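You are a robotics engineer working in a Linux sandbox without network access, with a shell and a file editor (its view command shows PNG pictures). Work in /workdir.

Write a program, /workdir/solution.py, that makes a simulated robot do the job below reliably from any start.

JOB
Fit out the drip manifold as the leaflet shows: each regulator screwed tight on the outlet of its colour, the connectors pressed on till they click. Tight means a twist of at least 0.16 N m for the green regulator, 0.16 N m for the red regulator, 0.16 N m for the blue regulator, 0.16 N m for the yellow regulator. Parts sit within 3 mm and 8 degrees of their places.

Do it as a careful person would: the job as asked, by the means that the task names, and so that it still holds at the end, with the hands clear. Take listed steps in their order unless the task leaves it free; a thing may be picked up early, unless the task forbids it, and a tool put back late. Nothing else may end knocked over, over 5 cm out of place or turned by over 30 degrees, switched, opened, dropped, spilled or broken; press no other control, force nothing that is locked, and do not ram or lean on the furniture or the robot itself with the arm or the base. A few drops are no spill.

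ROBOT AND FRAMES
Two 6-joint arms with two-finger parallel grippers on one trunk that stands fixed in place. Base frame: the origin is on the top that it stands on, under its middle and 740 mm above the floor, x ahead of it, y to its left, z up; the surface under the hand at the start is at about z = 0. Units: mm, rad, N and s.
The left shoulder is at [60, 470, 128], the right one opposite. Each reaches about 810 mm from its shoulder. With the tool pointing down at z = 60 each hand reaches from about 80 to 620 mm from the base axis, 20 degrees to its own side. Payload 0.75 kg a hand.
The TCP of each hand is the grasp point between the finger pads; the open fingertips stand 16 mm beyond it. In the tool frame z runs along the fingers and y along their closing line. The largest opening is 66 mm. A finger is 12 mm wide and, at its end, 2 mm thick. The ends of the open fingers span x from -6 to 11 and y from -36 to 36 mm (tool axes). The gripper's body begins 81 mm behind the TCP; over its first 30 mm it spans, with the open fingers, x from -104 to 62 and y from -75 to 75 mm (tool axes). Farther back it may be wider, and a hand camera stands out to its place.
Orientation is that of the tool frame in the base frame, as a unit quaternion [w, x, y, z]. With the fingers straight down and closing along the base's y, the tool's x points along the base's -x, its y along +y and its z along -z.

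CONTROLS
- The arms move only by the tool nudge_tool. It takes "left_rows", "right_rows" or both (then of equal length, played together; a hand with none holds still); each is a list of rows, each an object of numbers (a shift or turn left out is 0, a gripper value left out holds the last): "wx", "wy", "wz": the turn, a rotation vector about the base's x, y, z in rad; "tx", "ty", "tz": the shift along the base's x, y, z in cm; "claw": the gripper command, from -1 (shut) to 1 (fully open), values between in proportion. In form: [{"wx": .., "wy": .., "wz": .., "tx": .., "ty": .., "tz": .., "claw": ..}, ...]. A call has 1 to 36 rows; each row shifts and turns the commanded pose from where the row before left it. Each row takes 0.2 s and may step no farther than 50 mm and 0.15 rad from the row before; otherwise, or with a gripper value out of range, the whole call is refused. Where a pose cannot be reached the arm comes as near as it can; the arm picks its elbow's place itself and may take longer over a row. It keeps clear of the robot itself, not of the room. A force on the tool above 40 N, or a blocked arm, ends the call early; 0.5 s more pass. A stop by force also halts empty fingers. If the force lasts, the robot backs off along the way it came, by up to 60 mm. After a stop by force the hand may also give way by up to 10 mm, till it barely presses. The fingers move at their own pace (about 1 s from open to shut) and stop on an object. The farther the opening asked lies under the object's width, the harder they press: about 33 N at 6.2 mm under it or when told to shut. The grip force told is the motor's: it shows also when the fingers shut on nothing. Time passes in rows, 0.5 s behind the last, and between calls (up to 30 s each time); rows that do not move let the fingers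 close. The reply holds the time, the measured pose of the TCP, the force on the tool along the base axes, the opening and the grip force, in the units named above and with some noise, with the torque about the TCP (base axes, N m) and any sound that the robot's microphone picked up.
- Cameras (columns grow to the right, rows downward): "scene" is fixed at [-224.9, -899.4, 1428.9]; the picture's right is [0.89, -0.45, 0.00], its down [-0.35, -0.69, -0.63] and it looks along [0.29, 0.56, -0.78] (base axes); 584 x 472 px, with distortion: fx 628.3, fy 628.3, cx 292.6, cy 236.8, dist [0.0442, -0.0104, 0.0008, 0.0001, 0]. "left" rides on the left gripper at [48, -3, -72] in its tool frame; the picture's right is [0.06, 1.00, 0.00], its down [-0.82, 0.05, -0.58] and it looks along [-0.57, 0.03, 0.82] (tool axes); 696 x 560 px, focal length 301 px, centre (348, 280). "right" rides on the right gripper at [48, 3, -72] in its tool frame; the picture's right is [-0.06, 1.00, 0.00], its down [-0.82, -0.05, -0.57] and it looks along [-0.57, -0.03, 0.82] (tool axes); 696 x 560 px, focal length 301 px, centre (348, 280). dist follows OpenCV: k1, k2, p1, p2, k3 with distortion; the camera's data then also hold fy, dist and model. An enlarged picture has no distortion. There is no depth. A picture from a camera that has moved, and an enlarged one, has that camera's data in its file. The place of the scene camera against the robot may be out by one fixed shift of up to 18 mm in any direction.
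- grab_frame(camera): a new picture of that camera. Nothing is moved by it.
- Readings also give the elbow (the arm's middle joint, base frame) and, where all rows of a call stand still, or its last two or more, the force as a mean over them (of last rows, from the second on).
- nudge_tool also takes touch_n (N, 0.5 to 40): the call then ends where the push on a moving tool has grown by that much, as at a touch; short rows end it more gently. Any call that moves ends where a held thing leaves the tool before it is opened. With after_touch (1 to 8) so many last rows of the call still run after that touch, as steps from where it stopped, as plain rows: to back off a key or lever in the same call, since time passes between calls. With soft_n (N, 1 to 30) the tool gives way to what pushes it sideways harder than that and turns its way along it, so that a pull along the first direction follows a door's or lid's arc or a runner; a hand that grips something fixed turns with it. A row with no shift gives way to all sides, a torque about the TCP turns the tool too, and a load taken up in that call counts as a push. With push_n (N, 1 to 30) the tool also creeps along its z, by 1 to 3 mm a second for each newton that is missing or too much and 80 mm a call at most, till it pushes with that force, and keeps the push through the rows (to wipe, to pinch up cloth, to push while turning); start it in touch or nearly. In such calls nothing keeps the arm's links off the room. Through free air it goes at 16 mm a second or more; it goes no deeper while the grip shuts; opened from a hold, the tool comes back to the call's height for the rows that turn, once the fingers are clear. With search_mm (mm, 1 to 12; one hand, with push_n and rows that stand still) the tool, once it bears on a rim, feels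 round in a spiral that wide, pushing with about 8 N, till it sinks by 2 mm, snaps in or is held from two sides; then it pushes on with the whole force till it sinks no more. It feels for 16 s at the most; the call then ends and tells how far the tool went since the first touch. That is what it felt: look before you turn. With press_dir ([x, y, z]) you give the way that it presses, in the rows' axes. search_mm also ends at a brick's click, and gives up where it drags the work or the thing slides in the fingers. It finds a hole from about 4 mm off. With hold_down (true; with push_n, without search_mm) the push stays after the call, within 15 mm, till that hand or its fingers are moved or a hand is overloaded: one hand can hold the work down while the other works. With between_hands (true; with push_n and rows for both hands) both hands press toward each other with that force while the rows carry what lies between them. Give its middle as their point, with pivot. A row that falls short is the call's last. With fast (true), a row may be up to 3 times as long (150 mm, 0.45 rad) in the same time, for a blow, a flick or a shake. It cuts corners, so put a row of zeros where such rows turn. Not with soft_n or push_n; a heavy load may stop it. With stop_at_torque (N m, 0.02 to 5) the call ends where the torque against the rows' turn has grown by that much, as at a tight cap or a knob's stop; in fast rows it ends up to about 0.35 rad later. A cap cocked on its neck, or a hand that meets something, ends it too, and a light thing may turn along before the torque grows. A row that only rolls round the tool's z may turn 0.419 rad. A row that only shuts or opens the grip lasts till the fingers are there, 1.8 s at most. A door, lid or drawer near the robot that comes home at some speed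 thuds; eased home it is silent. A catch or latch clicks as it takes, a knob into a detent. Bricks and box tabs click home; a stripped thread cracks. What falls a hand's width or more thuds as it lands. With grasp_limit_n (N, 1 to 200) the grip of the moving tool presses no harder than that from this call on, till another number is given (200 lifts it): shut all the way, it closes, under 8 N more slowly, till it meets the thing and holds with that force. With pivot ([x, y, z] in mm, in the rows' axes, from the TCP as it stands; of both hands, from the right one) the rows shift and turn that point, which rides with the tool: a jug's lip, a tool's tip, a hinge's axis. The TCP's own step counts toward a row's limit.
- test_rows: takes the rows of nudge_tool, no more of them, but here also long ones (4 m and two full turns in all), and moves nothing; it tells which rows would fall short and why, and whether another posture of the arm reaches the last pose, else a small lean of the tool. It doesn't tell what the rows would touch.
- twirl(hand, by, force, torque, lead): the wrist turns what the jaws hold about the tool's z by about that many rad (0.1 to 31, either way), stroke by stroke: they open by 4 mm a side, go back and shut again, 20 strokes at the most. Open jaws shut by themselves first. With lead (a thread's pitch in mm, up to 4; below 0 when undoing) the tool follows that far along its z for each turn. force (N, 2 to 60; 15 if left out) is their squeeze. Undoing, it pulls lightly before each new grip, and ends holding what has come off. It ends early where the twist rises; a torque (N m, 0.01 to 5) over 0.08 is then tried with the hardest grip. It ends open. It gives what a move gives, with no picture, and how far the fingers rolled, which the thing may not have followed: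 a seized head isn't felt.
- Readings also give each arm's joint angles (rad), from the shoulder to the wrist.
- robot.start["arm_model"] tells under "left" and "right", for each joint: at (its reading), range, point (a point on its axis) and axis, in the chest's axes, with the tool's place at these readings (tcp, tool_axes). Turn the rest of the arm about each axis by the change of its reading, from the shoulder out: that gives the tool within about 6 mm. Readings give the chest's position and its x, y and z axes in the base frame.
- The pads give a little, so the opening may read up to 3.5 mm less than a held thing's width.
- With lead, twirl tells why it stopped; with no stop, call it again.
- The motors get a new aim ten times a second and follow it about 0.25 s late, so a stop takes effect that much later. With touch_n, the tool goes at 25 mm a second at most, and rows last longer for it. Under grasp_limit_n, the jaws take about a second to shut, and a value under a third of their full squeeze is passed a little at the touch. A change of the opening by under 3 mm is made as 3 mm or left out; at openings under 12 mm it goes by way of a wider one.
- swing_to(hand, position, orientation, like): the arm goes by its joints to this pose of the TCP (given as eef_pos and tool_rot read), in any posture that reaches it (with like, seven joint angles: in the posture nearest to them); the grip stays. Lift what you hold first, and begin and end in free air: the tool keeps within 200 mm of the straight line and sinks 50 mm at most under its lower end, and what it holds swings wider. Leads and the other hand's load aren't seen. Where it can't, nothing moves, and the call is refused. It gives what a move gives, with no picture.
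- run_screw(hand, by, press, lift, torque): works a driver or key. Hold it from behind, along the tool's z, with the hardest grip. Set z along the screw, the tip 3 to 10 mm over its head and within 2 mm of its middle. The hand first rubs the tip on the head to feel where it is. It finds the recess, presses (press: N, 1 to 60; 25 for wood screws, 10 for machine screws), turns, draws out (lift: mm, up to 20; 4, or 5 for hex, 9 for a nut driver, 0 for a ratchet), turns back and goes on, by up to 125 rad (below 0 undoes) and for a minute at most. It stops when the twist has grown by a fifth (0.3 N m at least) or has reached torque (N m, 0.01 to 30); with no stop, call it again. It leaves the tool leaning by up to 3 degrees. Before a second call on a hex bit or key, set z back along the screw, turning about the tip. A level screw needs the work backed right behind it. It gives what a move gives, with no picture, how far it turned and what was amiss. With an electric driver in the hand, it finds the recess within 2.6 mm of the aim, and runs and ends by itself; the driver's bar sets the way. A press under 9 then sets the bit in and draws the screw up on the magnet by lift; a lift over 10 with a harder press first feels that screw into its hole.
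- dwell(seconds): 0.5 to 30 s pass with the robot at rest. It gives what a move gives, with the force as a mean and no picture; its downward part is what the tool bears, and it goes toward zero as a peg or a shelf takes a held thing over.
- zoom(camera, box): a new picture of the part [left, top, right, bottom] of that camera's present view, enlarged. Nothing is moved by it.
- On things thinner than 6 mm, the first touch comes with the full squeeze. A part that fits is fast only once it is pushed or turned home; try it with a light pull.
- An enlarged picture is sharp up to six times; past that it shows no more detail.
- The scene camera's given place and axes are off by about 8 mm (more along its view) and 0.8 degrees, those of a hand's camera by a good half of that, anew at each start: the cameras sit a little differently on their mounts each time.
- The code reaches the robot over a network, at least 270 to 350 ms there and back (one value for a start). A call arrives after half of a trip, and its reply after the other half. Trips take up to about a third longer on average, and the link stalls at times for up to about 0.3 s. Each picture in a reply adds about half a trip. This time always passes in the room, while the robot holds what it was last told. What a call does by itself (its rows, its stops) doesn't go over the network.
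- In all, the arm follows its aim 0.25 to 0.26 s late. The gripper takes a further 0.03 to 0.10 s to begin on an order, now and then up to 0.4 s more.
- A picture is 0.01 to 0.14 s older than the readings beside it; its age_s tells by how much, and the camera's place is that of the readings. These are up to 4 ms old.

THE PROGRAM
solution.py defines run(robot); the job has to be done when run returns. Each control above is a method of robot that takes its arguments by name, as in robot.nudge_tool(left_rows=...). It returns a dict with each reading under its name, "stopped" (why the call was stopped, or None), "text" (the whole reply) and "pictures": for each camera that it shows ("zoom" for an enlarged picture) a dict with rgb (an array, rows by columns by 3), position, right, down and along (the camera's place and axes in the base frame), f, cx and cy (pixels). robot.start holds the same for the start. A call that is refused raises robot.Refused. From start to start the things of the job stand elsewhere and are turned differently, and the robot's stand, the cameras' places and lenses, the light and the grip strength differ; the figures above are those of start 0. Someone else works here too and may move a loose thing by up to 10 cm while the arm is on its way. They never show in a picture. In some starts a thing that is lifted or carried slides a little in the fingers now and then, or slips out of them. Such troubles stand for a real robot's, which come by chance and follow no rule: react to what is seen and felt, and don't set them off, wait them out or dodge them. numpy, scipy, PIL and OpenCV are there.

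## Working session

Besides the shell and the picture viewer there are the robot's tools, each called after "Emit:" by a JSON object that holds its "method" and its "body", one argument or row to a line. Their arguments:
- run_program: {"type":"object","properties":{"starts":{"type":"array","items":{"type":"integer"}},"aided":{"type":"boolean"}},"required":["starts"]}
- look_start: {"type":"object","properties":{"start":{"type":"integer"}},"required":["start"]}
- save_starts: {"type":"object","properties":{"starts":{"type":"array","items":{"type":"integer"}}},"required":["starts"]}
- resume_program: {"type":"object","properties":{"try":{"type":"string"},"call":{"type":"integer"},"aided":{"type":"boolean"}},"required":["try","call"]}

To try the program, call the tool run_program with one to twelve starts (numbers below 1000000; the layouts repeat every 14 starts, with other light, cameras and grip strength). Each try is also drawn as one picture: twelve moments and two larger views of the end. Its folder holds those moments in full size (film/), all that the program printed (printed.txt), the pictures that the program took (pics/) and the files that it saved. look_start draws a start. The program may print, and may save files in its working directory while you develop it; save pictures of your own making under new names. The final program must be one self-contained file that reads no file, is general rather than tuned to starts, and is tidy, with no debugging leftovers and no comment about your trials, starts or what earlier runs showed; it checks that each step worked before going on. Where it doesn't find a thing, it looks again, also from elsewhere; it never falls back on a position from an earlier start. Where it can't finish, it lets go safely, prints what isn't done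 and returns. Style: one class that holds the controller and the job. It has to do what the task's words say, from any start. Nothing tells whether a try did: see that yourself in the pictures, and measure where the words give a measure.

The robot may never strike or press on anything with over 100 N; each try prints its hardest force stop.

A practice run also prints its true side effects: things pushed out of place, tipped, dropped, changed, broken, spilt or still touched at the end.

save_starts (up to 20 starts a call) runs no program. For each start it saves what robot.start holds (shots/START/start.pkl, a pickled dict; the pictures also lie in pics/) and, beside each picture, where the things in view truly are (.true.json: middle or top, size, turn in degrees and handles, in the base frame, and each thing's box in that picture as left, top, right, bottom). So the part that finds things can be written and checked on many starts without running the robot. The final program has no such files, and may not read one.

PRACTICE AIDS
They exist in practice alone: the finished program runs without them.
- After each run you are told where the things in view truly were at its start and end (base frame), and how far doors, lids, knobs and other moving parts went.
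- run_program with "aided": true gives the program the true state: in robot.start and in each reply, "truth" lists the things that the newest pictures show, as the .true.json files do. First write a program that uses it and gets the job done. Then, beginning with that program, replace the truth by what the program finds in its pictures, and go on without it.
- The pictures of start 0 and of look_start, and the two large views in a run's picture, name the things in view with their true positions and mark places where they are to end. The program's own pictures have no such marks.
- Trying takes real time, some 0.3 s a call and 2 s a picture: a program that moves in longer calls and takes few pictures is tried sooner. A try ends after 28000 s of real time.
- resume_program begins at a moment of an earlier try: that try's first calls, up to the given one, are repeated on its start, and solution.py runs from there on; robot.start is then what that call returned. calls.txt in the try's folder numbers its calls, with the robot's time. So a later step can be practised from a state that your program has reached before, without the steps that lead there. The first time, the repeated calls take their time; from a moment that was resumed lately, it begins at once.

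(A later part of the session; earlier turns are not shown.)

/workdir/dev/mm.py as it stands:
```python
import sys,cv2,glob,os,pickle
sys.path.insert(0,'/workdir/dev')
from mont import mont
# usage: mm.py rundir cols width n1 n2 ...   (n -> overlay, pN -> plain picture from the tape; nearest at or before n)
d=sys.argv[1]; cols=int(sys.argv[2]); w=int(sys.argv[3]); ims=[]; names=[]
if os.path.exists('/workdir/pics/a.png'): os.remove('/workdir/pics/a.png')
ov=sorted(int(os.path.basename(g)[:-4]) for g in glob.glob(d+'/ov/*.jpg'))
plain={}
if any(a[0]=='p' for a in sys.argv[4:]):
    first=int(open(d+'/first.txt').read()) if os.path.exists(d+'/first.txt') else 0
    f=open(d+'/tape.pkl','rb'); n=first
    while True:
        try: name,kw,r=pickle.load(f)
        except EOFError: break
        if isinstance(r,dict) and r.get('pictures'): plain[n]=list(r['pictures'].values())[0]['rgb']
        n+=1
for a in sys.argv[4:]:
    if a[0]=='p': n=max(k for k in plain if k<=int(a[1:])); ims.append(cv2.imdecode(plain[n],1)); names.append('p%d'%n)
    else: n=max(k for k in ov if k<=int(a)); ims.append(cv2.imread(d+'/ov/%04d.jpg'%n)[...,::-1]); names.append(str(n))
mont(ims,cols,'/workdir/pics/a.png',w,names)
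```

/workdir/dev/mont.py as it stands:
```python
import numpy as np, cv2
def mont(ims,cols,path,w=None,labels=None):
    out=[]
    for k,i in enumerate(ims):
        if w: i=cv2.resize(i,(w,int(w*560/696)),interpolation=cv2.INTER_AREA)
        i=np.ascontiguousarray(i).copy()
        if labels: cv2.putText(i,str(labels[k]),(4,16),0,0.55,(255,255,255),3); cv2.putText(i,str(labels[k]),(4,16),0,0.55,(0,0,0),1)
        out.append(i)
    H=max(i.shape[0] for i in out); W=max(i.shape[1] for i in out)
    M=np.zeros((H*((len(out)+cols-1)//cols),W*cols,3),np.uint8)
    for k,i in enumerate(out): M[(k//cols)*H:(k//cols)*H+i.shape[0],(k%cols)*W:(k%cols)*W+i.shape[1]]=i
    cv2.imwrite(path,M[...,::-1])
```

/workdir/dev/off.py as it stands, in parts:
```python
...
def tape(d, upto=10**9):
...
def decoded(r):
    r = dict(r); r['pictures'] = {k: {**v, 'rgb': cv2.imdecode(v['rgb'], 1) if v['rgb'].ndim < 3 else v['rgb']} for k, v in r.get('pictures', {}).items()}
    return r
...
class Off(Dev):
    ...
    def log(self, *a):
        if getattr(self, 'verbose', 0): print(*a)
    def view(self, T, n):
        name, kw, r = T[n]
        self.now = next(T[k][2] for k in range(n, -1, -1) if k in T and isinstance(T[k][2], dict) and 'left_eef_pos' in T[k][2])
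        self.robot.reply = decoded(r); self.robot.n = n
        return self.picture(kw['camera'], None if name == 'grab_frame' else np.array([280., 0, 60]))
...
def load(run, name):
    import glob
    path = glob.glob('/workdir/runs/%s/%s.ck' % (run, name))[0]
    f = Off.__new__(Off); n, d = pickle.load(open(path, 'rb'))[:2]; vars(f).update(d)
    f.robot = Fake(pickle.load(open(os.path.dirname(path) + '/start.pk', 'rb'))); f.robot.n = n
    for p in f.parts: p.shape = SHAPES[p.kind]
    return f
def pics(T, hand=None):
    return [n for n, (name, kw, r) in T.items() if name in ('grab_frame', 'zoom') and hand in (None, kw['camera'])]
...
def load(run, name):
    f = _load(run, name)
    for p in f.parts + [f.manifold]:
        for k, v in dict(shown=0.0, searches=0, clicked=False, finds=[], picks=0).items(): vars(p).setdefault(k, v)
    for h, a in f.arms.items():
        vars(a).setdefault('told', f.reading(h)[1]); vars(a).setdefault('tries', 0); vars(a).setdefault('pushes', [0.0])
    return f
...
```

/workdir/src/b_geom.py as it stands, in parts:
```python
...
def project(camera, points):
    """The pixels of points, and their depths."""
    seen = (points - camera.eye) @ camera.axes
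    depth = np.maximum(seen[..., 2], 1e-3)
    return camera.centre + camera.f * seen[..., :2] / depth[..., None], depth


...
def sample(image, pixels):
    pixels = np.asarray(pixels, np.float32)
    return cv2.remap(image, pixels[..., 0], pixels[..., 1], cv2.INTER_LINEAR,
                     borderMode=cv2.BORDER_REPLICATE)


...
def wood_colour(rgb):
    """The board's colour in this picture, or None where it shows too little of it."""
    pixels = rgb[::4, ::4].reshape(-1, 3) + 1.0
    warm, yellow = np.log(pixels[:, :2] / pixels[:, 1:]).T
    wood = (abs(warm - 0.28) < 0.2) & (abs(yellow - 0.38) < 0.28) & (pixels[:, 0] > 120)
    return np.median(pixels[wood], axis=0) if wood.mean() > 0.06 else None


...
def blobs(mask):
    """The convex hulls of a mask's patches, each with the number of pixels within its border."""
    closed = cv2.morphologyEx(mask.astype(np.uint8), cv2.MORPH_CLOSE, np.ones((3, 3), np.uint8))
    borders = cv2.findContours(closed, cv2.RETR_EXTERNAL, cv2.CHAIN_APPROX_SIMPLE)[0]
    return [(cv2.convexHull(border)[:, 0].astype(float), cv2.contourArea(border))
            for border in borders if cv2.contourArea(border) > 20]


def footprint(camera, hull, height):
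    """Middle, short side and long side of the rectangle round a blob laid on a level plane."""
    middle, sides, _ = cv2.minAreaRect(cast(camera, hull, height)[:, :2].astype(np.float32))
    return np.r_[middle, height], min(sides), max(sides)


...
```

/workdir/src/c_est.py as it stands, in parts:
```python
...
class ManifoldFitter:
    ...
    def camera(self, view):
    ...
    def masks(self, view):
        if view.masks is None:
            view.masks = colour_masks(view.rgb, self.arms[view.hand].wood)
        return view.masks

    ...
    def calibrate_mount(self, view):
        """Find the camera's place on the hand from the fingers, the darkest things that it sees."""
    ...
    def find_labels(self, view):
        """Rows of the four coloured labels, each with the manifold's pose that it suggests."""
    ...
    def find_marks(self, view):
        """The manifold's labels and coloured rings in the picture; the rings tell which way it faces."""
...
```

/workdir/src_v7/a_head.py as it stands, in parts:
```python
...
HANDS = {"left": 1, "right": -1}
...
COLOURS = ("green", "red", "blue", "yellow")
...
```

```bash
cd /workdir; for r in runs/023_*; do echo == $r; grep -E "MISHAP|searched|SEARCH" $r/log.txt | head -20 | cut -c1-150; done; grep RESULT runs/023_start48/log.txt | tail -5; cat runs/023_start49/log.txt | cut -c1-150 | head -30; python3 dev/mm.py runs/023_start49 4 390 p3 p5 p7 p9 p11 p13 p15
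```

```text
== runs/023_start40
[519 858] MISHAP the regulator doesn't go onto its outlet
== runs/023_start41
== runs/023_start42
[459 704] MISHAP the regulator isn't where it was
[465 713] SEARCH regulator red [232.35 346.1    9.06]
[468 715]   searched True [222.99 247.33   9.62] [0. 0. 1.]
== runs/023_start43
== runs/023_start44
[241 333] SEARCH connector dark [ 305.77 -285.23    9.03]
[244 336]   searched True [ 265.29 -257.4     9.01] [0. 0. 1.]
== runs/023_start45
== runs/023_start46
[298 438] MISHAP stopped in row 7 (right hand): the held thing left the tool
[304 449] SEARCH collar red [141.98   1.62  33.78]
[308 454]   searched True [142.44   1.39  -0.01] [-0. -0.  1.]
== runs/023_start47
== runs/023_start48
[242 342] MISHAP stopped in row 8 (right hand): the held thing left the tool
[248 352] SEARCH collar red [ 233.65 -220.4    94.76]
[251 354]   searched True [ 233.   -222.19    9.  ] [ 0. -0.  1.]
[325 467] MISHAP stopped in row 8 (right hand): the held thing left the tool
[331 477] SEARCH collar red [ 371.34 -220.15   92.08]
[334 479]   searched True [ 371.55 -219.77    9.01] [ 0. -0.  1.]
[536 850] MISHAP the regulator isn't where it was
[542 861] SEARCH regulator red [235.52 342.58   9.02]
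[545 863]   searched True [267.39 259.99   9.01] [0. 0. 1.]
== runs/023_start49
[808 1432] RESULT regulator 0 [0.25 0.27 0.36] 0.85 True
[841 1482] RESULT connector 2 [0.59 1.36 0.78] 0.86 True
[905 1581] RESULT connector 1 [0.5  0.72 0.57] 0.85 True
[938 1631] RESULT connector 3 [0.44 0.11 0.7 ] 0.78 True
[1002 1733] RESULT connector 0 [0.48 1.15 0.55] 0.89 True
[0 0] checkpoint step_0
[1 2]     glide r [ -58.1 -175.9  -67.8] -> [ 0.   0.7 -3. ] [-0.11  0.    0.23] F [2.2, 1.4, 0.7] 
[2 3]     glide l [-37.9  36.   -5.5] -> [-1.4  2.   2.5] [-0.57 -0.34  0.34] F [2.1, -5.7, 3.5] 
[4 6]     glide l [-21.4  62.  -47.5] -> [ 1.5 -1.8 -3.4] [ 0.59 -0.49 -0.38] F [1.9, -4.2, 1.6] 
[6 8]     glide l [   1.5 -141.8  -23.4] -> [ 1.7 -4.1  0.6] [-0.57  0.85  0.32] F [-2.1, 4.5, -3.0] 
[8 10]     glide l [-43.3  95.9  90.6] -> [-4.2  7.   1.4] [ 0.34  0.23 -0.69] F [0.4, -4.6, 2.0] 
[10 12]     glide l [155.8 -13.  -18.6] -> [ 2.7 -5.6 -0.9] [ 0.   -0.57 -0.11] F [-3.4, 3.3, -3.7] 
[12 16]     glide l [-27.3  64.4  -0.9] -> [-1.6  3.6  1.8] [-0.53 -1.58  0.21] F [4.1, -4.9, 2.8] 
[14 19]     glide l [118.4 -26.4 -38.2] -> [ 1.8 -2.8 -1.7] [-1.15  0.69  0.57] F [-4.2, 5.2, -3.9] 
```

View /workdir/pics/a.png

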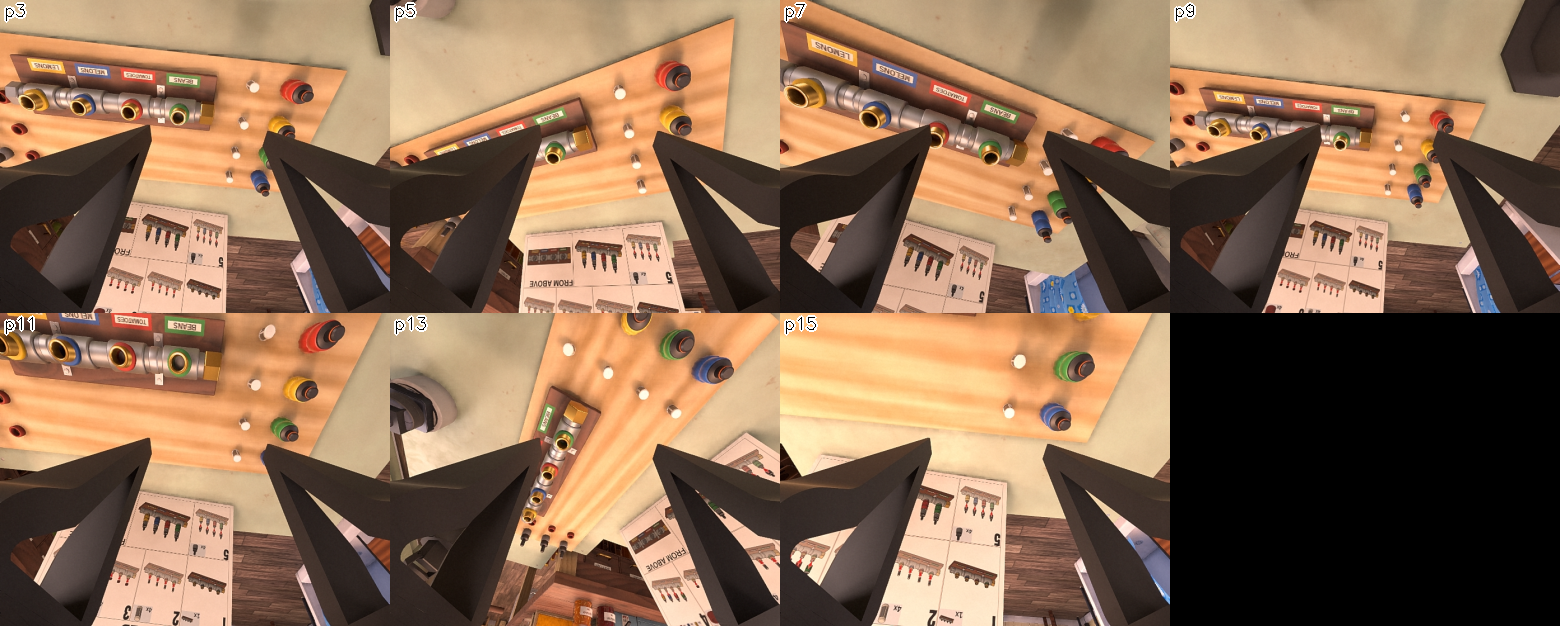

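View /workdir/runs/023_start48/film.png

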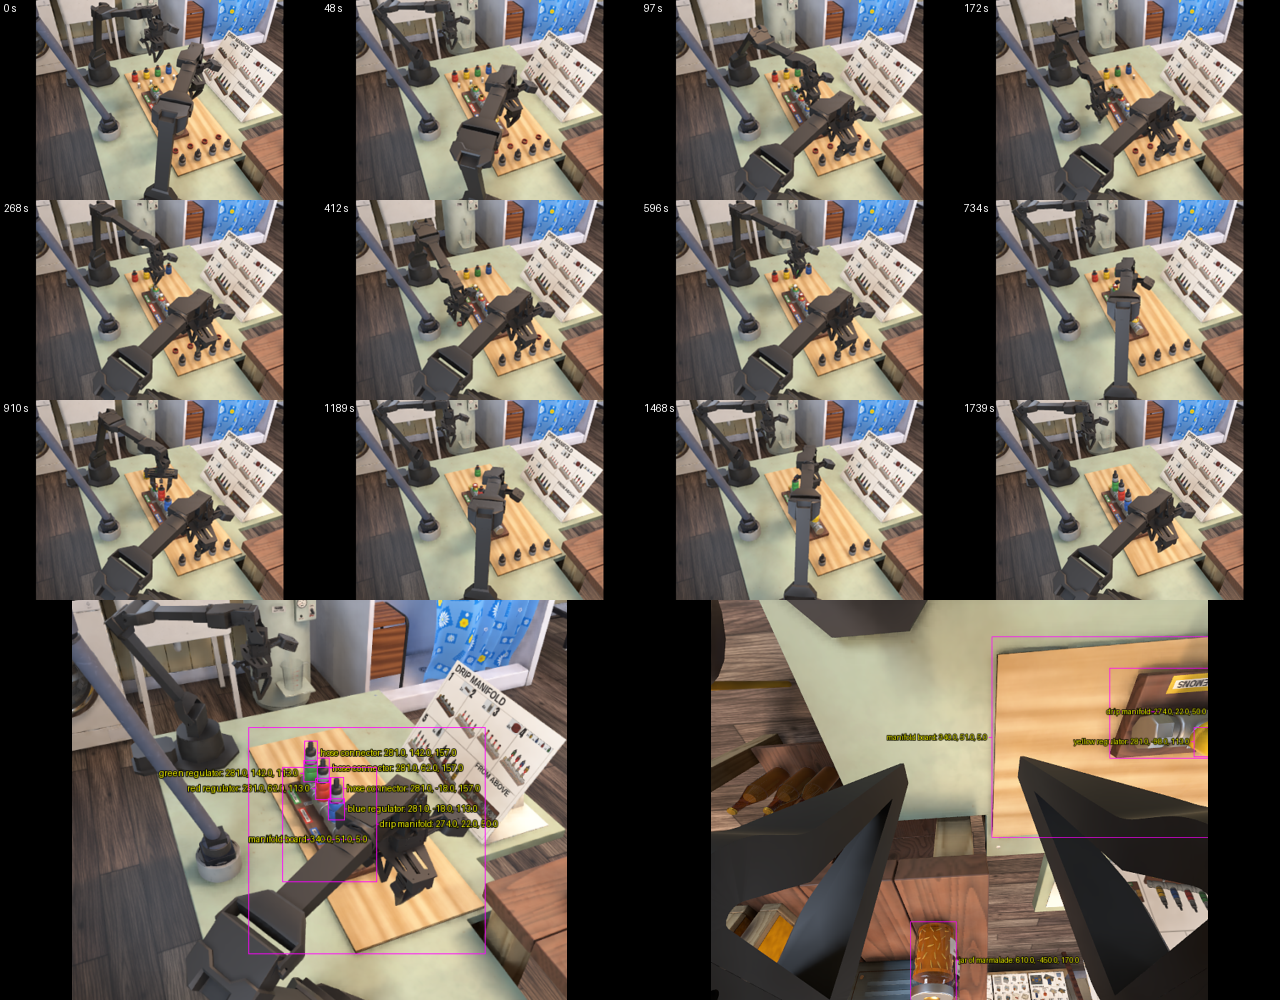

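```bash
cd /workdir; cat > /tmp/a.py <<'E'
exec(open('/workdir/dev/off.py').read())
T = tape('023_start49'); f = Off(decoded(T[0][2])); ims = []; names = []
for n in (3, 7, 9):
    v = f.view(T, n); print(n, 'wood', f.arms['left'].wood, 'cal', f.calibrate_mount(v))
    m = f.masks(v); im = v.rgb // 3
    for c, col in dict(red=(255,0,0), green=(0,255,0), blue=(0,80,255), yellow=(255,255,0), white=(255,255,255), dark=(255,0,255)).items(): im[m[c]] = col
    ims += [v.rgb[:330], im[:330]]; names += [str(n), '']
    cam = f.camera(v)
    for c in COLOURS:
        print('  ', c, [tuple(np.round(footprint(cam, h, 27.3)[1:]).tolist()) for h, _ in blobs(m[c])][:12])
    print('  labels', [l.colours for l in f.find_labels(v)], bool(f.find_marks(v)))
T = tape('023_start48', 938); ims.append(decoded(T[938][2])['pictures']['zoom']['rgb'][100:430]); names.append('48:938')
mont(ims, 2, '/workdir/pics/a.png', 696, names)
E
python3 /tmp/a.py
```

```text
3 wood [215. 174. 130.] cal True
   green [(12.0, 40.0), (17.0, 35.0), (7.0, 44.0), (5.0, 55.0)]
   red [(21.0, 85.0), (57.0, 100.0), (13.0, 42.0), (17.0, 44.0), (16.0, 33.0), (117.0, 330.0), (23.0, 23.0), (68.0, 507.0), (24.0, 55.0), (19.0, 54.0), (11.0, 33.0), (22.0, 33.0)]
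   blue [(47.0, 741.0), (32.0, 51.0), (26.0, 36.0), (16.0, 53.0)]
   yellow [(26.0, 85.0), (30.0, 41.0), (8.0, 24.0), (13.0, 26.0), (11.0, 17.0), (32.0, 37.0), (18.0, 55.0)]
  labels [] False
7 wood [196. 158. 119.] cal True
   green [(30.0, 72.0), (28.0, 40.0), (17.0, 58.0)]
   red [(15.0, 65.0), (26.0, 38.0), (29.0, 65.0), (17.0, 20.0), (39.0, 42.0), (10.0, 17.0), (11.0, 26.0), (17.0, 21.0), (12.0, 34.0), (22.0, 76.0), (10.0, 11.0), (25.0, 46.0)]
   blue [(251.0, 649.0), (35.0, 83.0), (29.0, 39.0), (16.0, 54.0)]
   yellow [(22.0, 119.0), (5.0, 17.0), (19.0, 28.0), (33.0, 37.0), (5.0, 9.0), (23.0, 30.0), (37.0, 40.0), (18.0, 56.0)]
  labels [] False
9 wood [209. 172. 132.] cal True
   green [(31.0, 41.0), (14.0, 33.0)]
   red [(60.0, 179.0), (38.0, 150.0), (14.0, 46.0), (17.0, 37.0), (62.0, 499.0), (25.0, 46.0), (23.0, 31.0), (137.0, 528.0), (14.0, 15.0), (14.0, 19.0), (10.0, 16.0), (23.0, 34.0)]
   blue [(83.0, 834.0), (30.0, 52.0), (18.0, 34.0)]
   yellow [(22.0, 76.0), (27.0, 38.0), (11.0, 24.0), (15.0, 22.0), (33.0, 38.0), (18.0, 56.0)]
  labels [] False
```

View /workdir/pics/a.png

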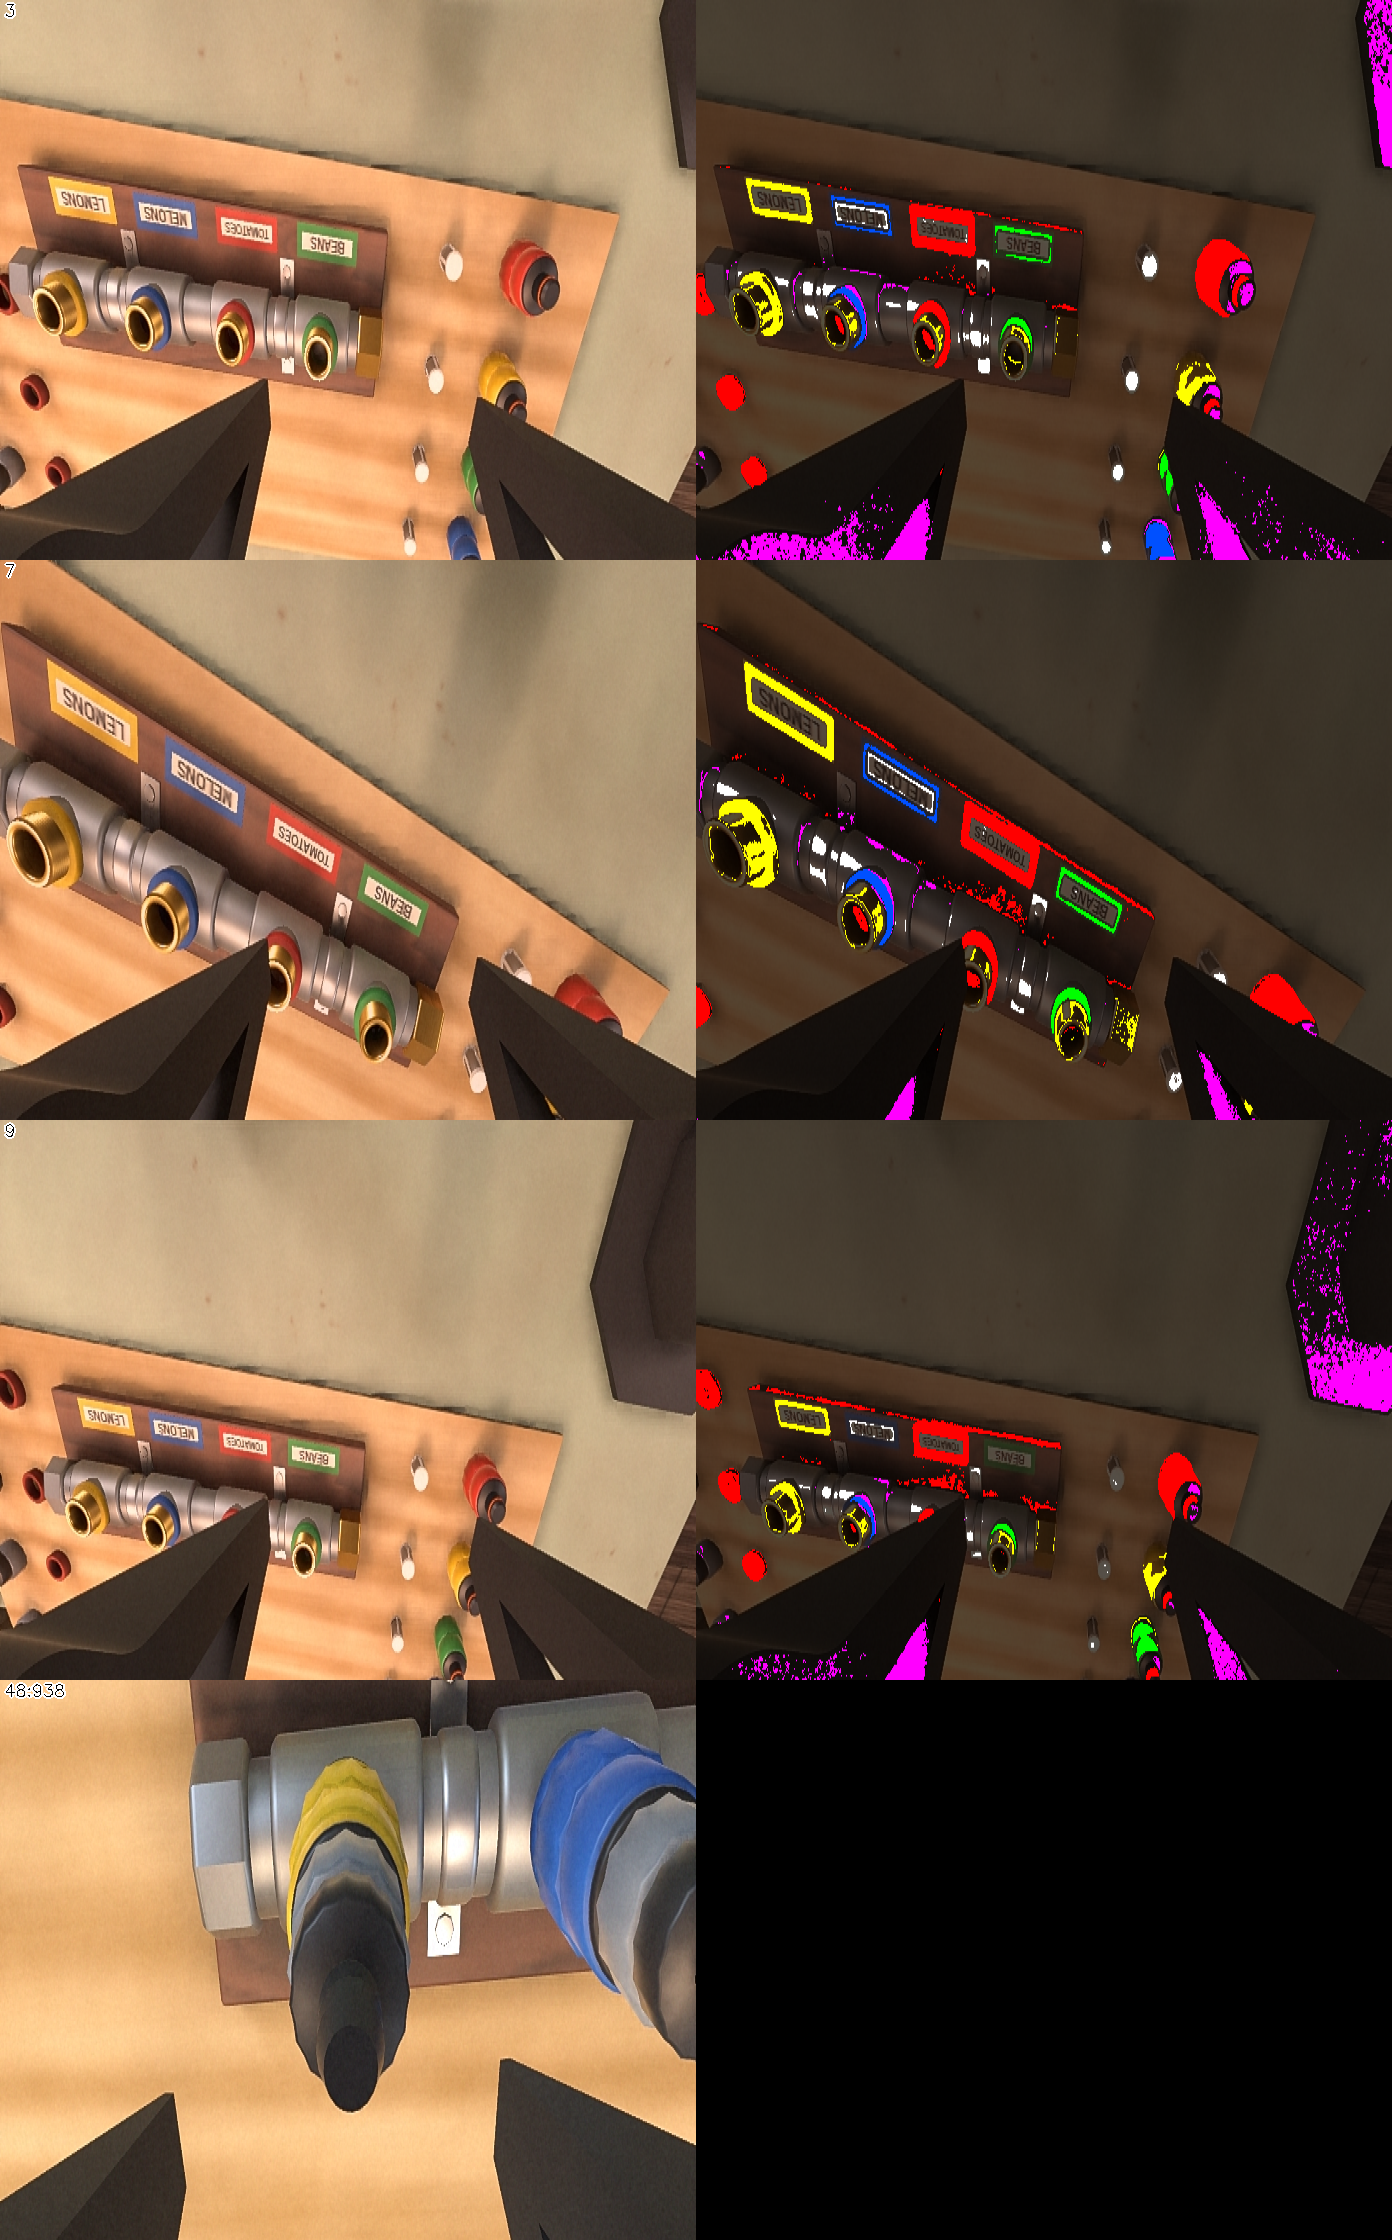

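Emit:
{"method": "save_starts", "body": {
  "starts": [100,101,102,103,104,105,106,107,108,109,110,111,112,113,114,115,116,117,118,119]
}}

```text
shots/100: start.pkl, pics/000_scene.true.json, pics/000_right.true.json, pics/000_left.true.json
shots/101: start.pkl, pics/000_scene.true.json, pics/000_right.true.json, pics/000_left.true.json
shots/102: start.pkl, pics/000_scene.true.json, pics/000_right.true.json, pics/000_left.true.json
shots/103: start.pkl, pics/000_scene.true.json, pics/000_right.true.json, pics/000_left.true.json
shots/104: start.pkl, pics/000_scene.true.json, pics/000_right.true.json, pics/000_left.true.json
shots/105: start.pkl, pics/000_scene.true.json, pics/000_right.true.json, pics/000_left.true.json
shots/106: start.pkl, pics/000_scene.true.json, pics/000_right.true.json, pics/000_left.true.json
shots/107: start.pkl, pics/000_scene.true.json, pics/000_right.true.json, pics/000_left.true.json
shots/108: start.pkl, pics/000_scene.true.json, pics/000_right.true.json, pics/000_left.true.json
shots/109: start.pkl, pics/000_scene.true.json, pics/000_right.true.json, pics/000_left.true.json
shots/110: start.pkl, pics/000_scene.true.json, pics/000_right.true.json, pics/000_left.true.json
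shots/111: start.pkl, pics/000_scene.true.json, pics/000_right.true.json, pics/000_left.true.json
shots/112: start.pkl, pics/000_scene.true.json, pics/000_right.true.json, pics/000_left.true.json
shots/113: start.pkl, pics/000_scene.true.json, pics/000_right.true.json, pics/000_left.true.json
shots/114: start.pkl, pics/000_scene.true.json, pics/000_right.true.json, pics/000_left.true.json
shots/115: start.pkl, pics/000_scene.true.json, pics/000_right.true.json, pics/000_left.true.json
shots/116: start.pkl, pics/000_scene.true.json, pics/000_right.true.json, pics/000_left.true.json
shots/117: start.pkl, pics/000_scene.true.json, pics/000_right.true.json, pics/000_left.true.json
shots/118: start.pkl, pics/000_scene.true.json, pics/000_right.true.json, pics/000_left.true.json
shots/119: start.pkl, pics/000_scene.true.json, pics/000_right.true.json, pics/000_left.true.json
```

```bash
cd /workdir; ls shots | tr '\n' ' '; cat > /tmp/a.py <<'E'
exec(open('/workdir/dev/off.py').read())
for run in ('023_start48', '023_start41'):
    T = tape(run, 330)
    for n in pics(T):
        if T[n][0] == 'grab_frame':
            rgb = decoded(T[n][2])['pictures'][T[n][1]['camera']]['rgb']; w = wood_colour(rgb)
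            print(run[-2:], n, T[n][1]['camera'][0], w, None if w is None else np.log(w[:2] / w[1:]), end=' | ')
    print()
E
python3 /tmp/a.py
```

```text
0 1 10 100 101 102 103 104 105 106 107 108 109 11 110 111 112 113 114 115 116 117 118 119 12 13 2 3 4 5 6 7 8 9 48 3 l [223. 174. 121.] [0.25 0.36] | 48 5 l [209. 164. 116.] [0.24 0.35] | 48 7 l [228. 178. 123.] [0.25 0.37] | 48 9 l [235. 183. 128.] [0.25 0.36] | 48 11 l [223. 174. 121.] [0.25 0.36] | 48 13 l [230. 180. 125.] [0.25 0.36] | 48 15 l [231. 180. 124.] [0.25 0.37] | 48 18 r [221. 170. 115.] [0.26 0.39] | 48 20 r [236. 182. 123.] [0.26 0.39] | 48 22 r [244. 190. 128.] [0.25 0.39] | 48 24 r [234. 181. 123.] [0.26 0.39] | 48 26 r [245. 189. 126.] [0.26 0.41] | 48 28 r [220. 170. 114.] [0.26 0.4 ] | 48 30 r [213. 163. 110.] [0.27 0.39] | 48 40 r [217. 166. 112.] [0.27 0.39] | 48 43 l [217. 170. 119.] [0.24 0.36] | 48 53 l [229. 178. 123.] [0.25 0.37] | 48 56 l [201. 155. 107.] [0.26 0.37] | 48 80 l [218. 170. 120.] [0.25 0.35] | 48 109 l [190. 149. 105.] [0.24 0.35] | 48 142 r [234. 183. 125.] [0.25 0.38] | 48 174 l [222. 174. 121.] [0.24 0.36] | 48 205 r [230. 178. 121.] [0.26 0.39] | 48 233 r [251. 193. 128.] [0.26 0.41] | 48 250 r [212. 163. 109.] [0.26 0.4 ] | 48 254 r [235. 180. 119.] [0.27 0.41] | 48 282 l [225. 175. 123.] [0.25 0.35] | 48 315 r [236. 184. 124.] [0.25 0.39] | 
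41 3 l [206. 161. 110.] [0.25 0.38] | 41 5 l [220. 173. 119.] [0.24 0.37] | 41 7 l [212. 166. 113.] [0.24 0.38] | 41 9 l [204. 159. 109.] [0.25 0.38] | 41 12 r [200. 157. 106.] [0.24 0.39] | 41 14 r [205. 161. 108.] [0.24 0.4 ] | 41 16 r [207. 164. 110.] [0.23 0.4 ] | 41 18 r [208. 163. 110.] [0.24 0.39] | 41 20 r [202. 158. 106.] [0.25 0.4 ] | 41 31 r [202. 156. 103.] [0.26 0.42] | 41 34 l [213. 166. 115.] [0.25 0.37] | 41 44 l [204. 158. 107.] [0.26 0.39] | 41 47 l [187. 145.  98.] [0.25 0.39] | 41 72 l [190. 149. 103.] [0.24 0.37] | 41 102 l [196. 154. 108.] [0.24 0.35] | 41 130 r None None | 41 162 l [221. 172. 118.] [0.25 0.38] | 41 194 r [200. 156. 102.] [0.25 0.42] | 41 199 r [212. 164. 107.] [0.26 0.43] | 41 232 r [180. 139.  91.] [0.26 0.42] | 41 262 l [207. 161. 111.] [0.25 0.37] | 41 294 r [205. 160. 107.] [0.25 0.4 ] | 41 321 r [175. 137.  93.] [0.24 0.39] | 
```

```bash
cd /workdir; cat > dev/t25.py <<'E'
"""Board and table colours in the first pictures of all starts."""
exec(open('/workdir/dev/off.py').read())
import glob
def starts():
    seen = {}
    for g in sorted(glob.glob('/workdir/shots/*/start.pkl')): seen[int(g.split('/')[-2])] = g
    for g in sorted(glob.glob('/workdir/runs/*/start.pk')): seen.setdefault(int(g.split('/')[-2].split('start')[-1]), g)
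    for s, g in sorted(seen.items()):
        st = pickle.load(open(g, 'rb'))
        yield s, decoded(st)
def true_wood(p):
    cam = Record(eye=np.array(p['position']), axes=np.c_[p['right'], p['down'], p['along']], f=p['f'], centre=np.array([p['cx'], p['cy']]))
    pts = np.array([(x, y, 9.) for x in np.arange(345, 450, 5) for y in np.arange(-160, 160, 5)])
    px = project(cam, pts)[0]; ok = (px > 5).all(1) & (px[:, 0] < 690) & (px[:, 1] < 215)
    c = sample(p['rgb'][..., :3].astype(np.float32), px[ok][None])[0]
    return np.median(c, 0)
if __name__ == '__main__':
    rows = []
    for s, st in starts():
        for h in HANDS:
            p = st['pictures'][h]; t = true_wood(p); w = wood_colour(p['rgb'][..., :3])
            rows.append((s, HANDS[h], *t, *np.log(t[:2] / t[1:]), *(np.log(w[:2] / w[1:]) if w is not None else (0, 0))))
    a = np.array(rows); print(len(a)); print(a[np.argsort(a[:, 5])][[0,1,2,3,4,5,-8,-7,-6,-5,-4,-3,-2,-1]]); print(a[np.argsort(a[:, 6])][[0,1,2,3,4,5,-6,-5,-4,-3,-2,-1]])
    print(a[np.argsort(a[:, 3])][[0,1,2,3,4,5,-8,-7,-6,-5,-4,-3,-2,-1]]); print(a.mean(0), a.std(0))
E
python3 dev/t25.py
```

```text
132
[[ 36.    -1.   254.84 219.44 152.97   0.15   0.36   0.24   0.41]
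 [100.     1.   212.37 180.27 124.55   0.16   0.37   0.19   0.39]
 [  7.     1.   254.9  214.22 143.44   0.17   0.4    0.2    0.4 ]
 [ 30.     1.   238.6  198.99 146.16   0.18   0.31   0.2    0.33]
 [ 36.     1.   248.24 206.3  145.01   0.19   0.35   0.21   0.38]
 [ 18.    -1.   219.37 182.   126.78   0.19   0.36   0.21   0.39]
 [ 27.    -1.   216.31 161.94 108.69   0.29   0.4    0.28   0.4 ]
 [  4.    -1.   214.06 158.62 103.95   0.3    0.42   0.29   0.41]
 [117.    -1.   254.72 188.06 115.53   0.3    0.49   0.26   0.4 ]
 [ 15.    -1.   191.97 141.63  93.29   0.3    0.42   0.28   0.4 ]
 [  5.    -1.   241.72 177.98 119.08   0.31   0.4    0.25   0.39]
 [ 47.    -1.   253.72 186.64 123.63   0.31   0.41   0.26   0.39]
 [108.     1.   242.89 176.81 112.17   0.32   0.46   0.23   0.42]
 [119.     1.   233.41 168.   110.     0.33   0.42   0.22   0.38]]
[[  1.    -1.   220.61 168.99 129.89   0.27   0.26   0.27   0.28]
 [ 20.    -1.   224.68 180.69 135.01   0.22   0.29   0.24   0.33]
 [ 45.     1.   235.   189.38 140.49   0.22   0.3    0.23   0.32]
 [  6.     1.   253.84 206.63 152.21   0.21   0.31   0.22   0.32]
 [ 30.     1.   238.6  198.99 146.16   0.18   0.31   0.2    0.33]
 [  1.     1.   202.71 165.27 121.09   0.2    0.31   0.21   0.33]
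 [  3.     1.   205.04 161.2  104.11   0.24   0.44   0.23   0.43]
 [ 33.    -1.   219.8  169.09 108.05   0.26   0.45   0.25   0.44]
 [108.     1.   242.89 176.81 112.17   0.32   0.46   0.23   0.42]
 [  3.    -1.   240.29 180.75 114.42   0.28   0.46   0.24   0.45]
 [117.    -1.   254.72 188.06 115.53   0.3    0.49   0.26   0.4 ]
 [ 33.     1.   213.71 161.07  98.39   0.28   0.49   0.2    0.45]]
[[108.    -1.   173.61 135.15  89.24   0.25   0.41   0.24   0.41]
 [ 15.    -1.   191.97 141.63  93.29   0.3    0.42   0.28   0.4 ]
 [116.     1.   190.64 146.51  99.09   0.26   0.39   0.26   0.4 ]
 [117.     1.   202.28 155.25 101.59   0.26   0.42   0.25   0.38]
 [109.     1.   209.02 157.27 102.61   0.28   0.43   0.22   0.42]
 [116.    -1.   198.26 158.   106.67   0.23   0.39   0.23   0.41]
 [ 42.     1.   253.23 202.21 138.07   0.22   0.38   0.22   0.39]
 [ 14.     1.   253.96 203.07 137.63   0.22   0.39   0.22   0.4 ]
 [ 35.    -1.   254.81 205.75 136.07   0.21   0.41   0.22   0.41]
 [ 36.     1.   248.24 206.3  145.01   0.19   0.35   0.21   0.38]
 [  6.     1.   253.84 206.63 152.21   0.21   0.31   0.22   0.32]
 [ 28.     1.   254.72 210.29 142.62   0.19   0.39   0.21   0.39]
 [  7.     1.   254.9  214.22 143.44   0.17   0.4    0.2    0.4 ]
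 [ 36.    -1.   254.84 219.44 152.97   0.15   0.36   0.24   0.41]]
[ 49.58   0.   228.22 179.33 123.04   0.24   0.38   0.24   0.39] [41.47  1.   17.51 15.01 11.42  0.03  0.04  0.02  0.03]
```

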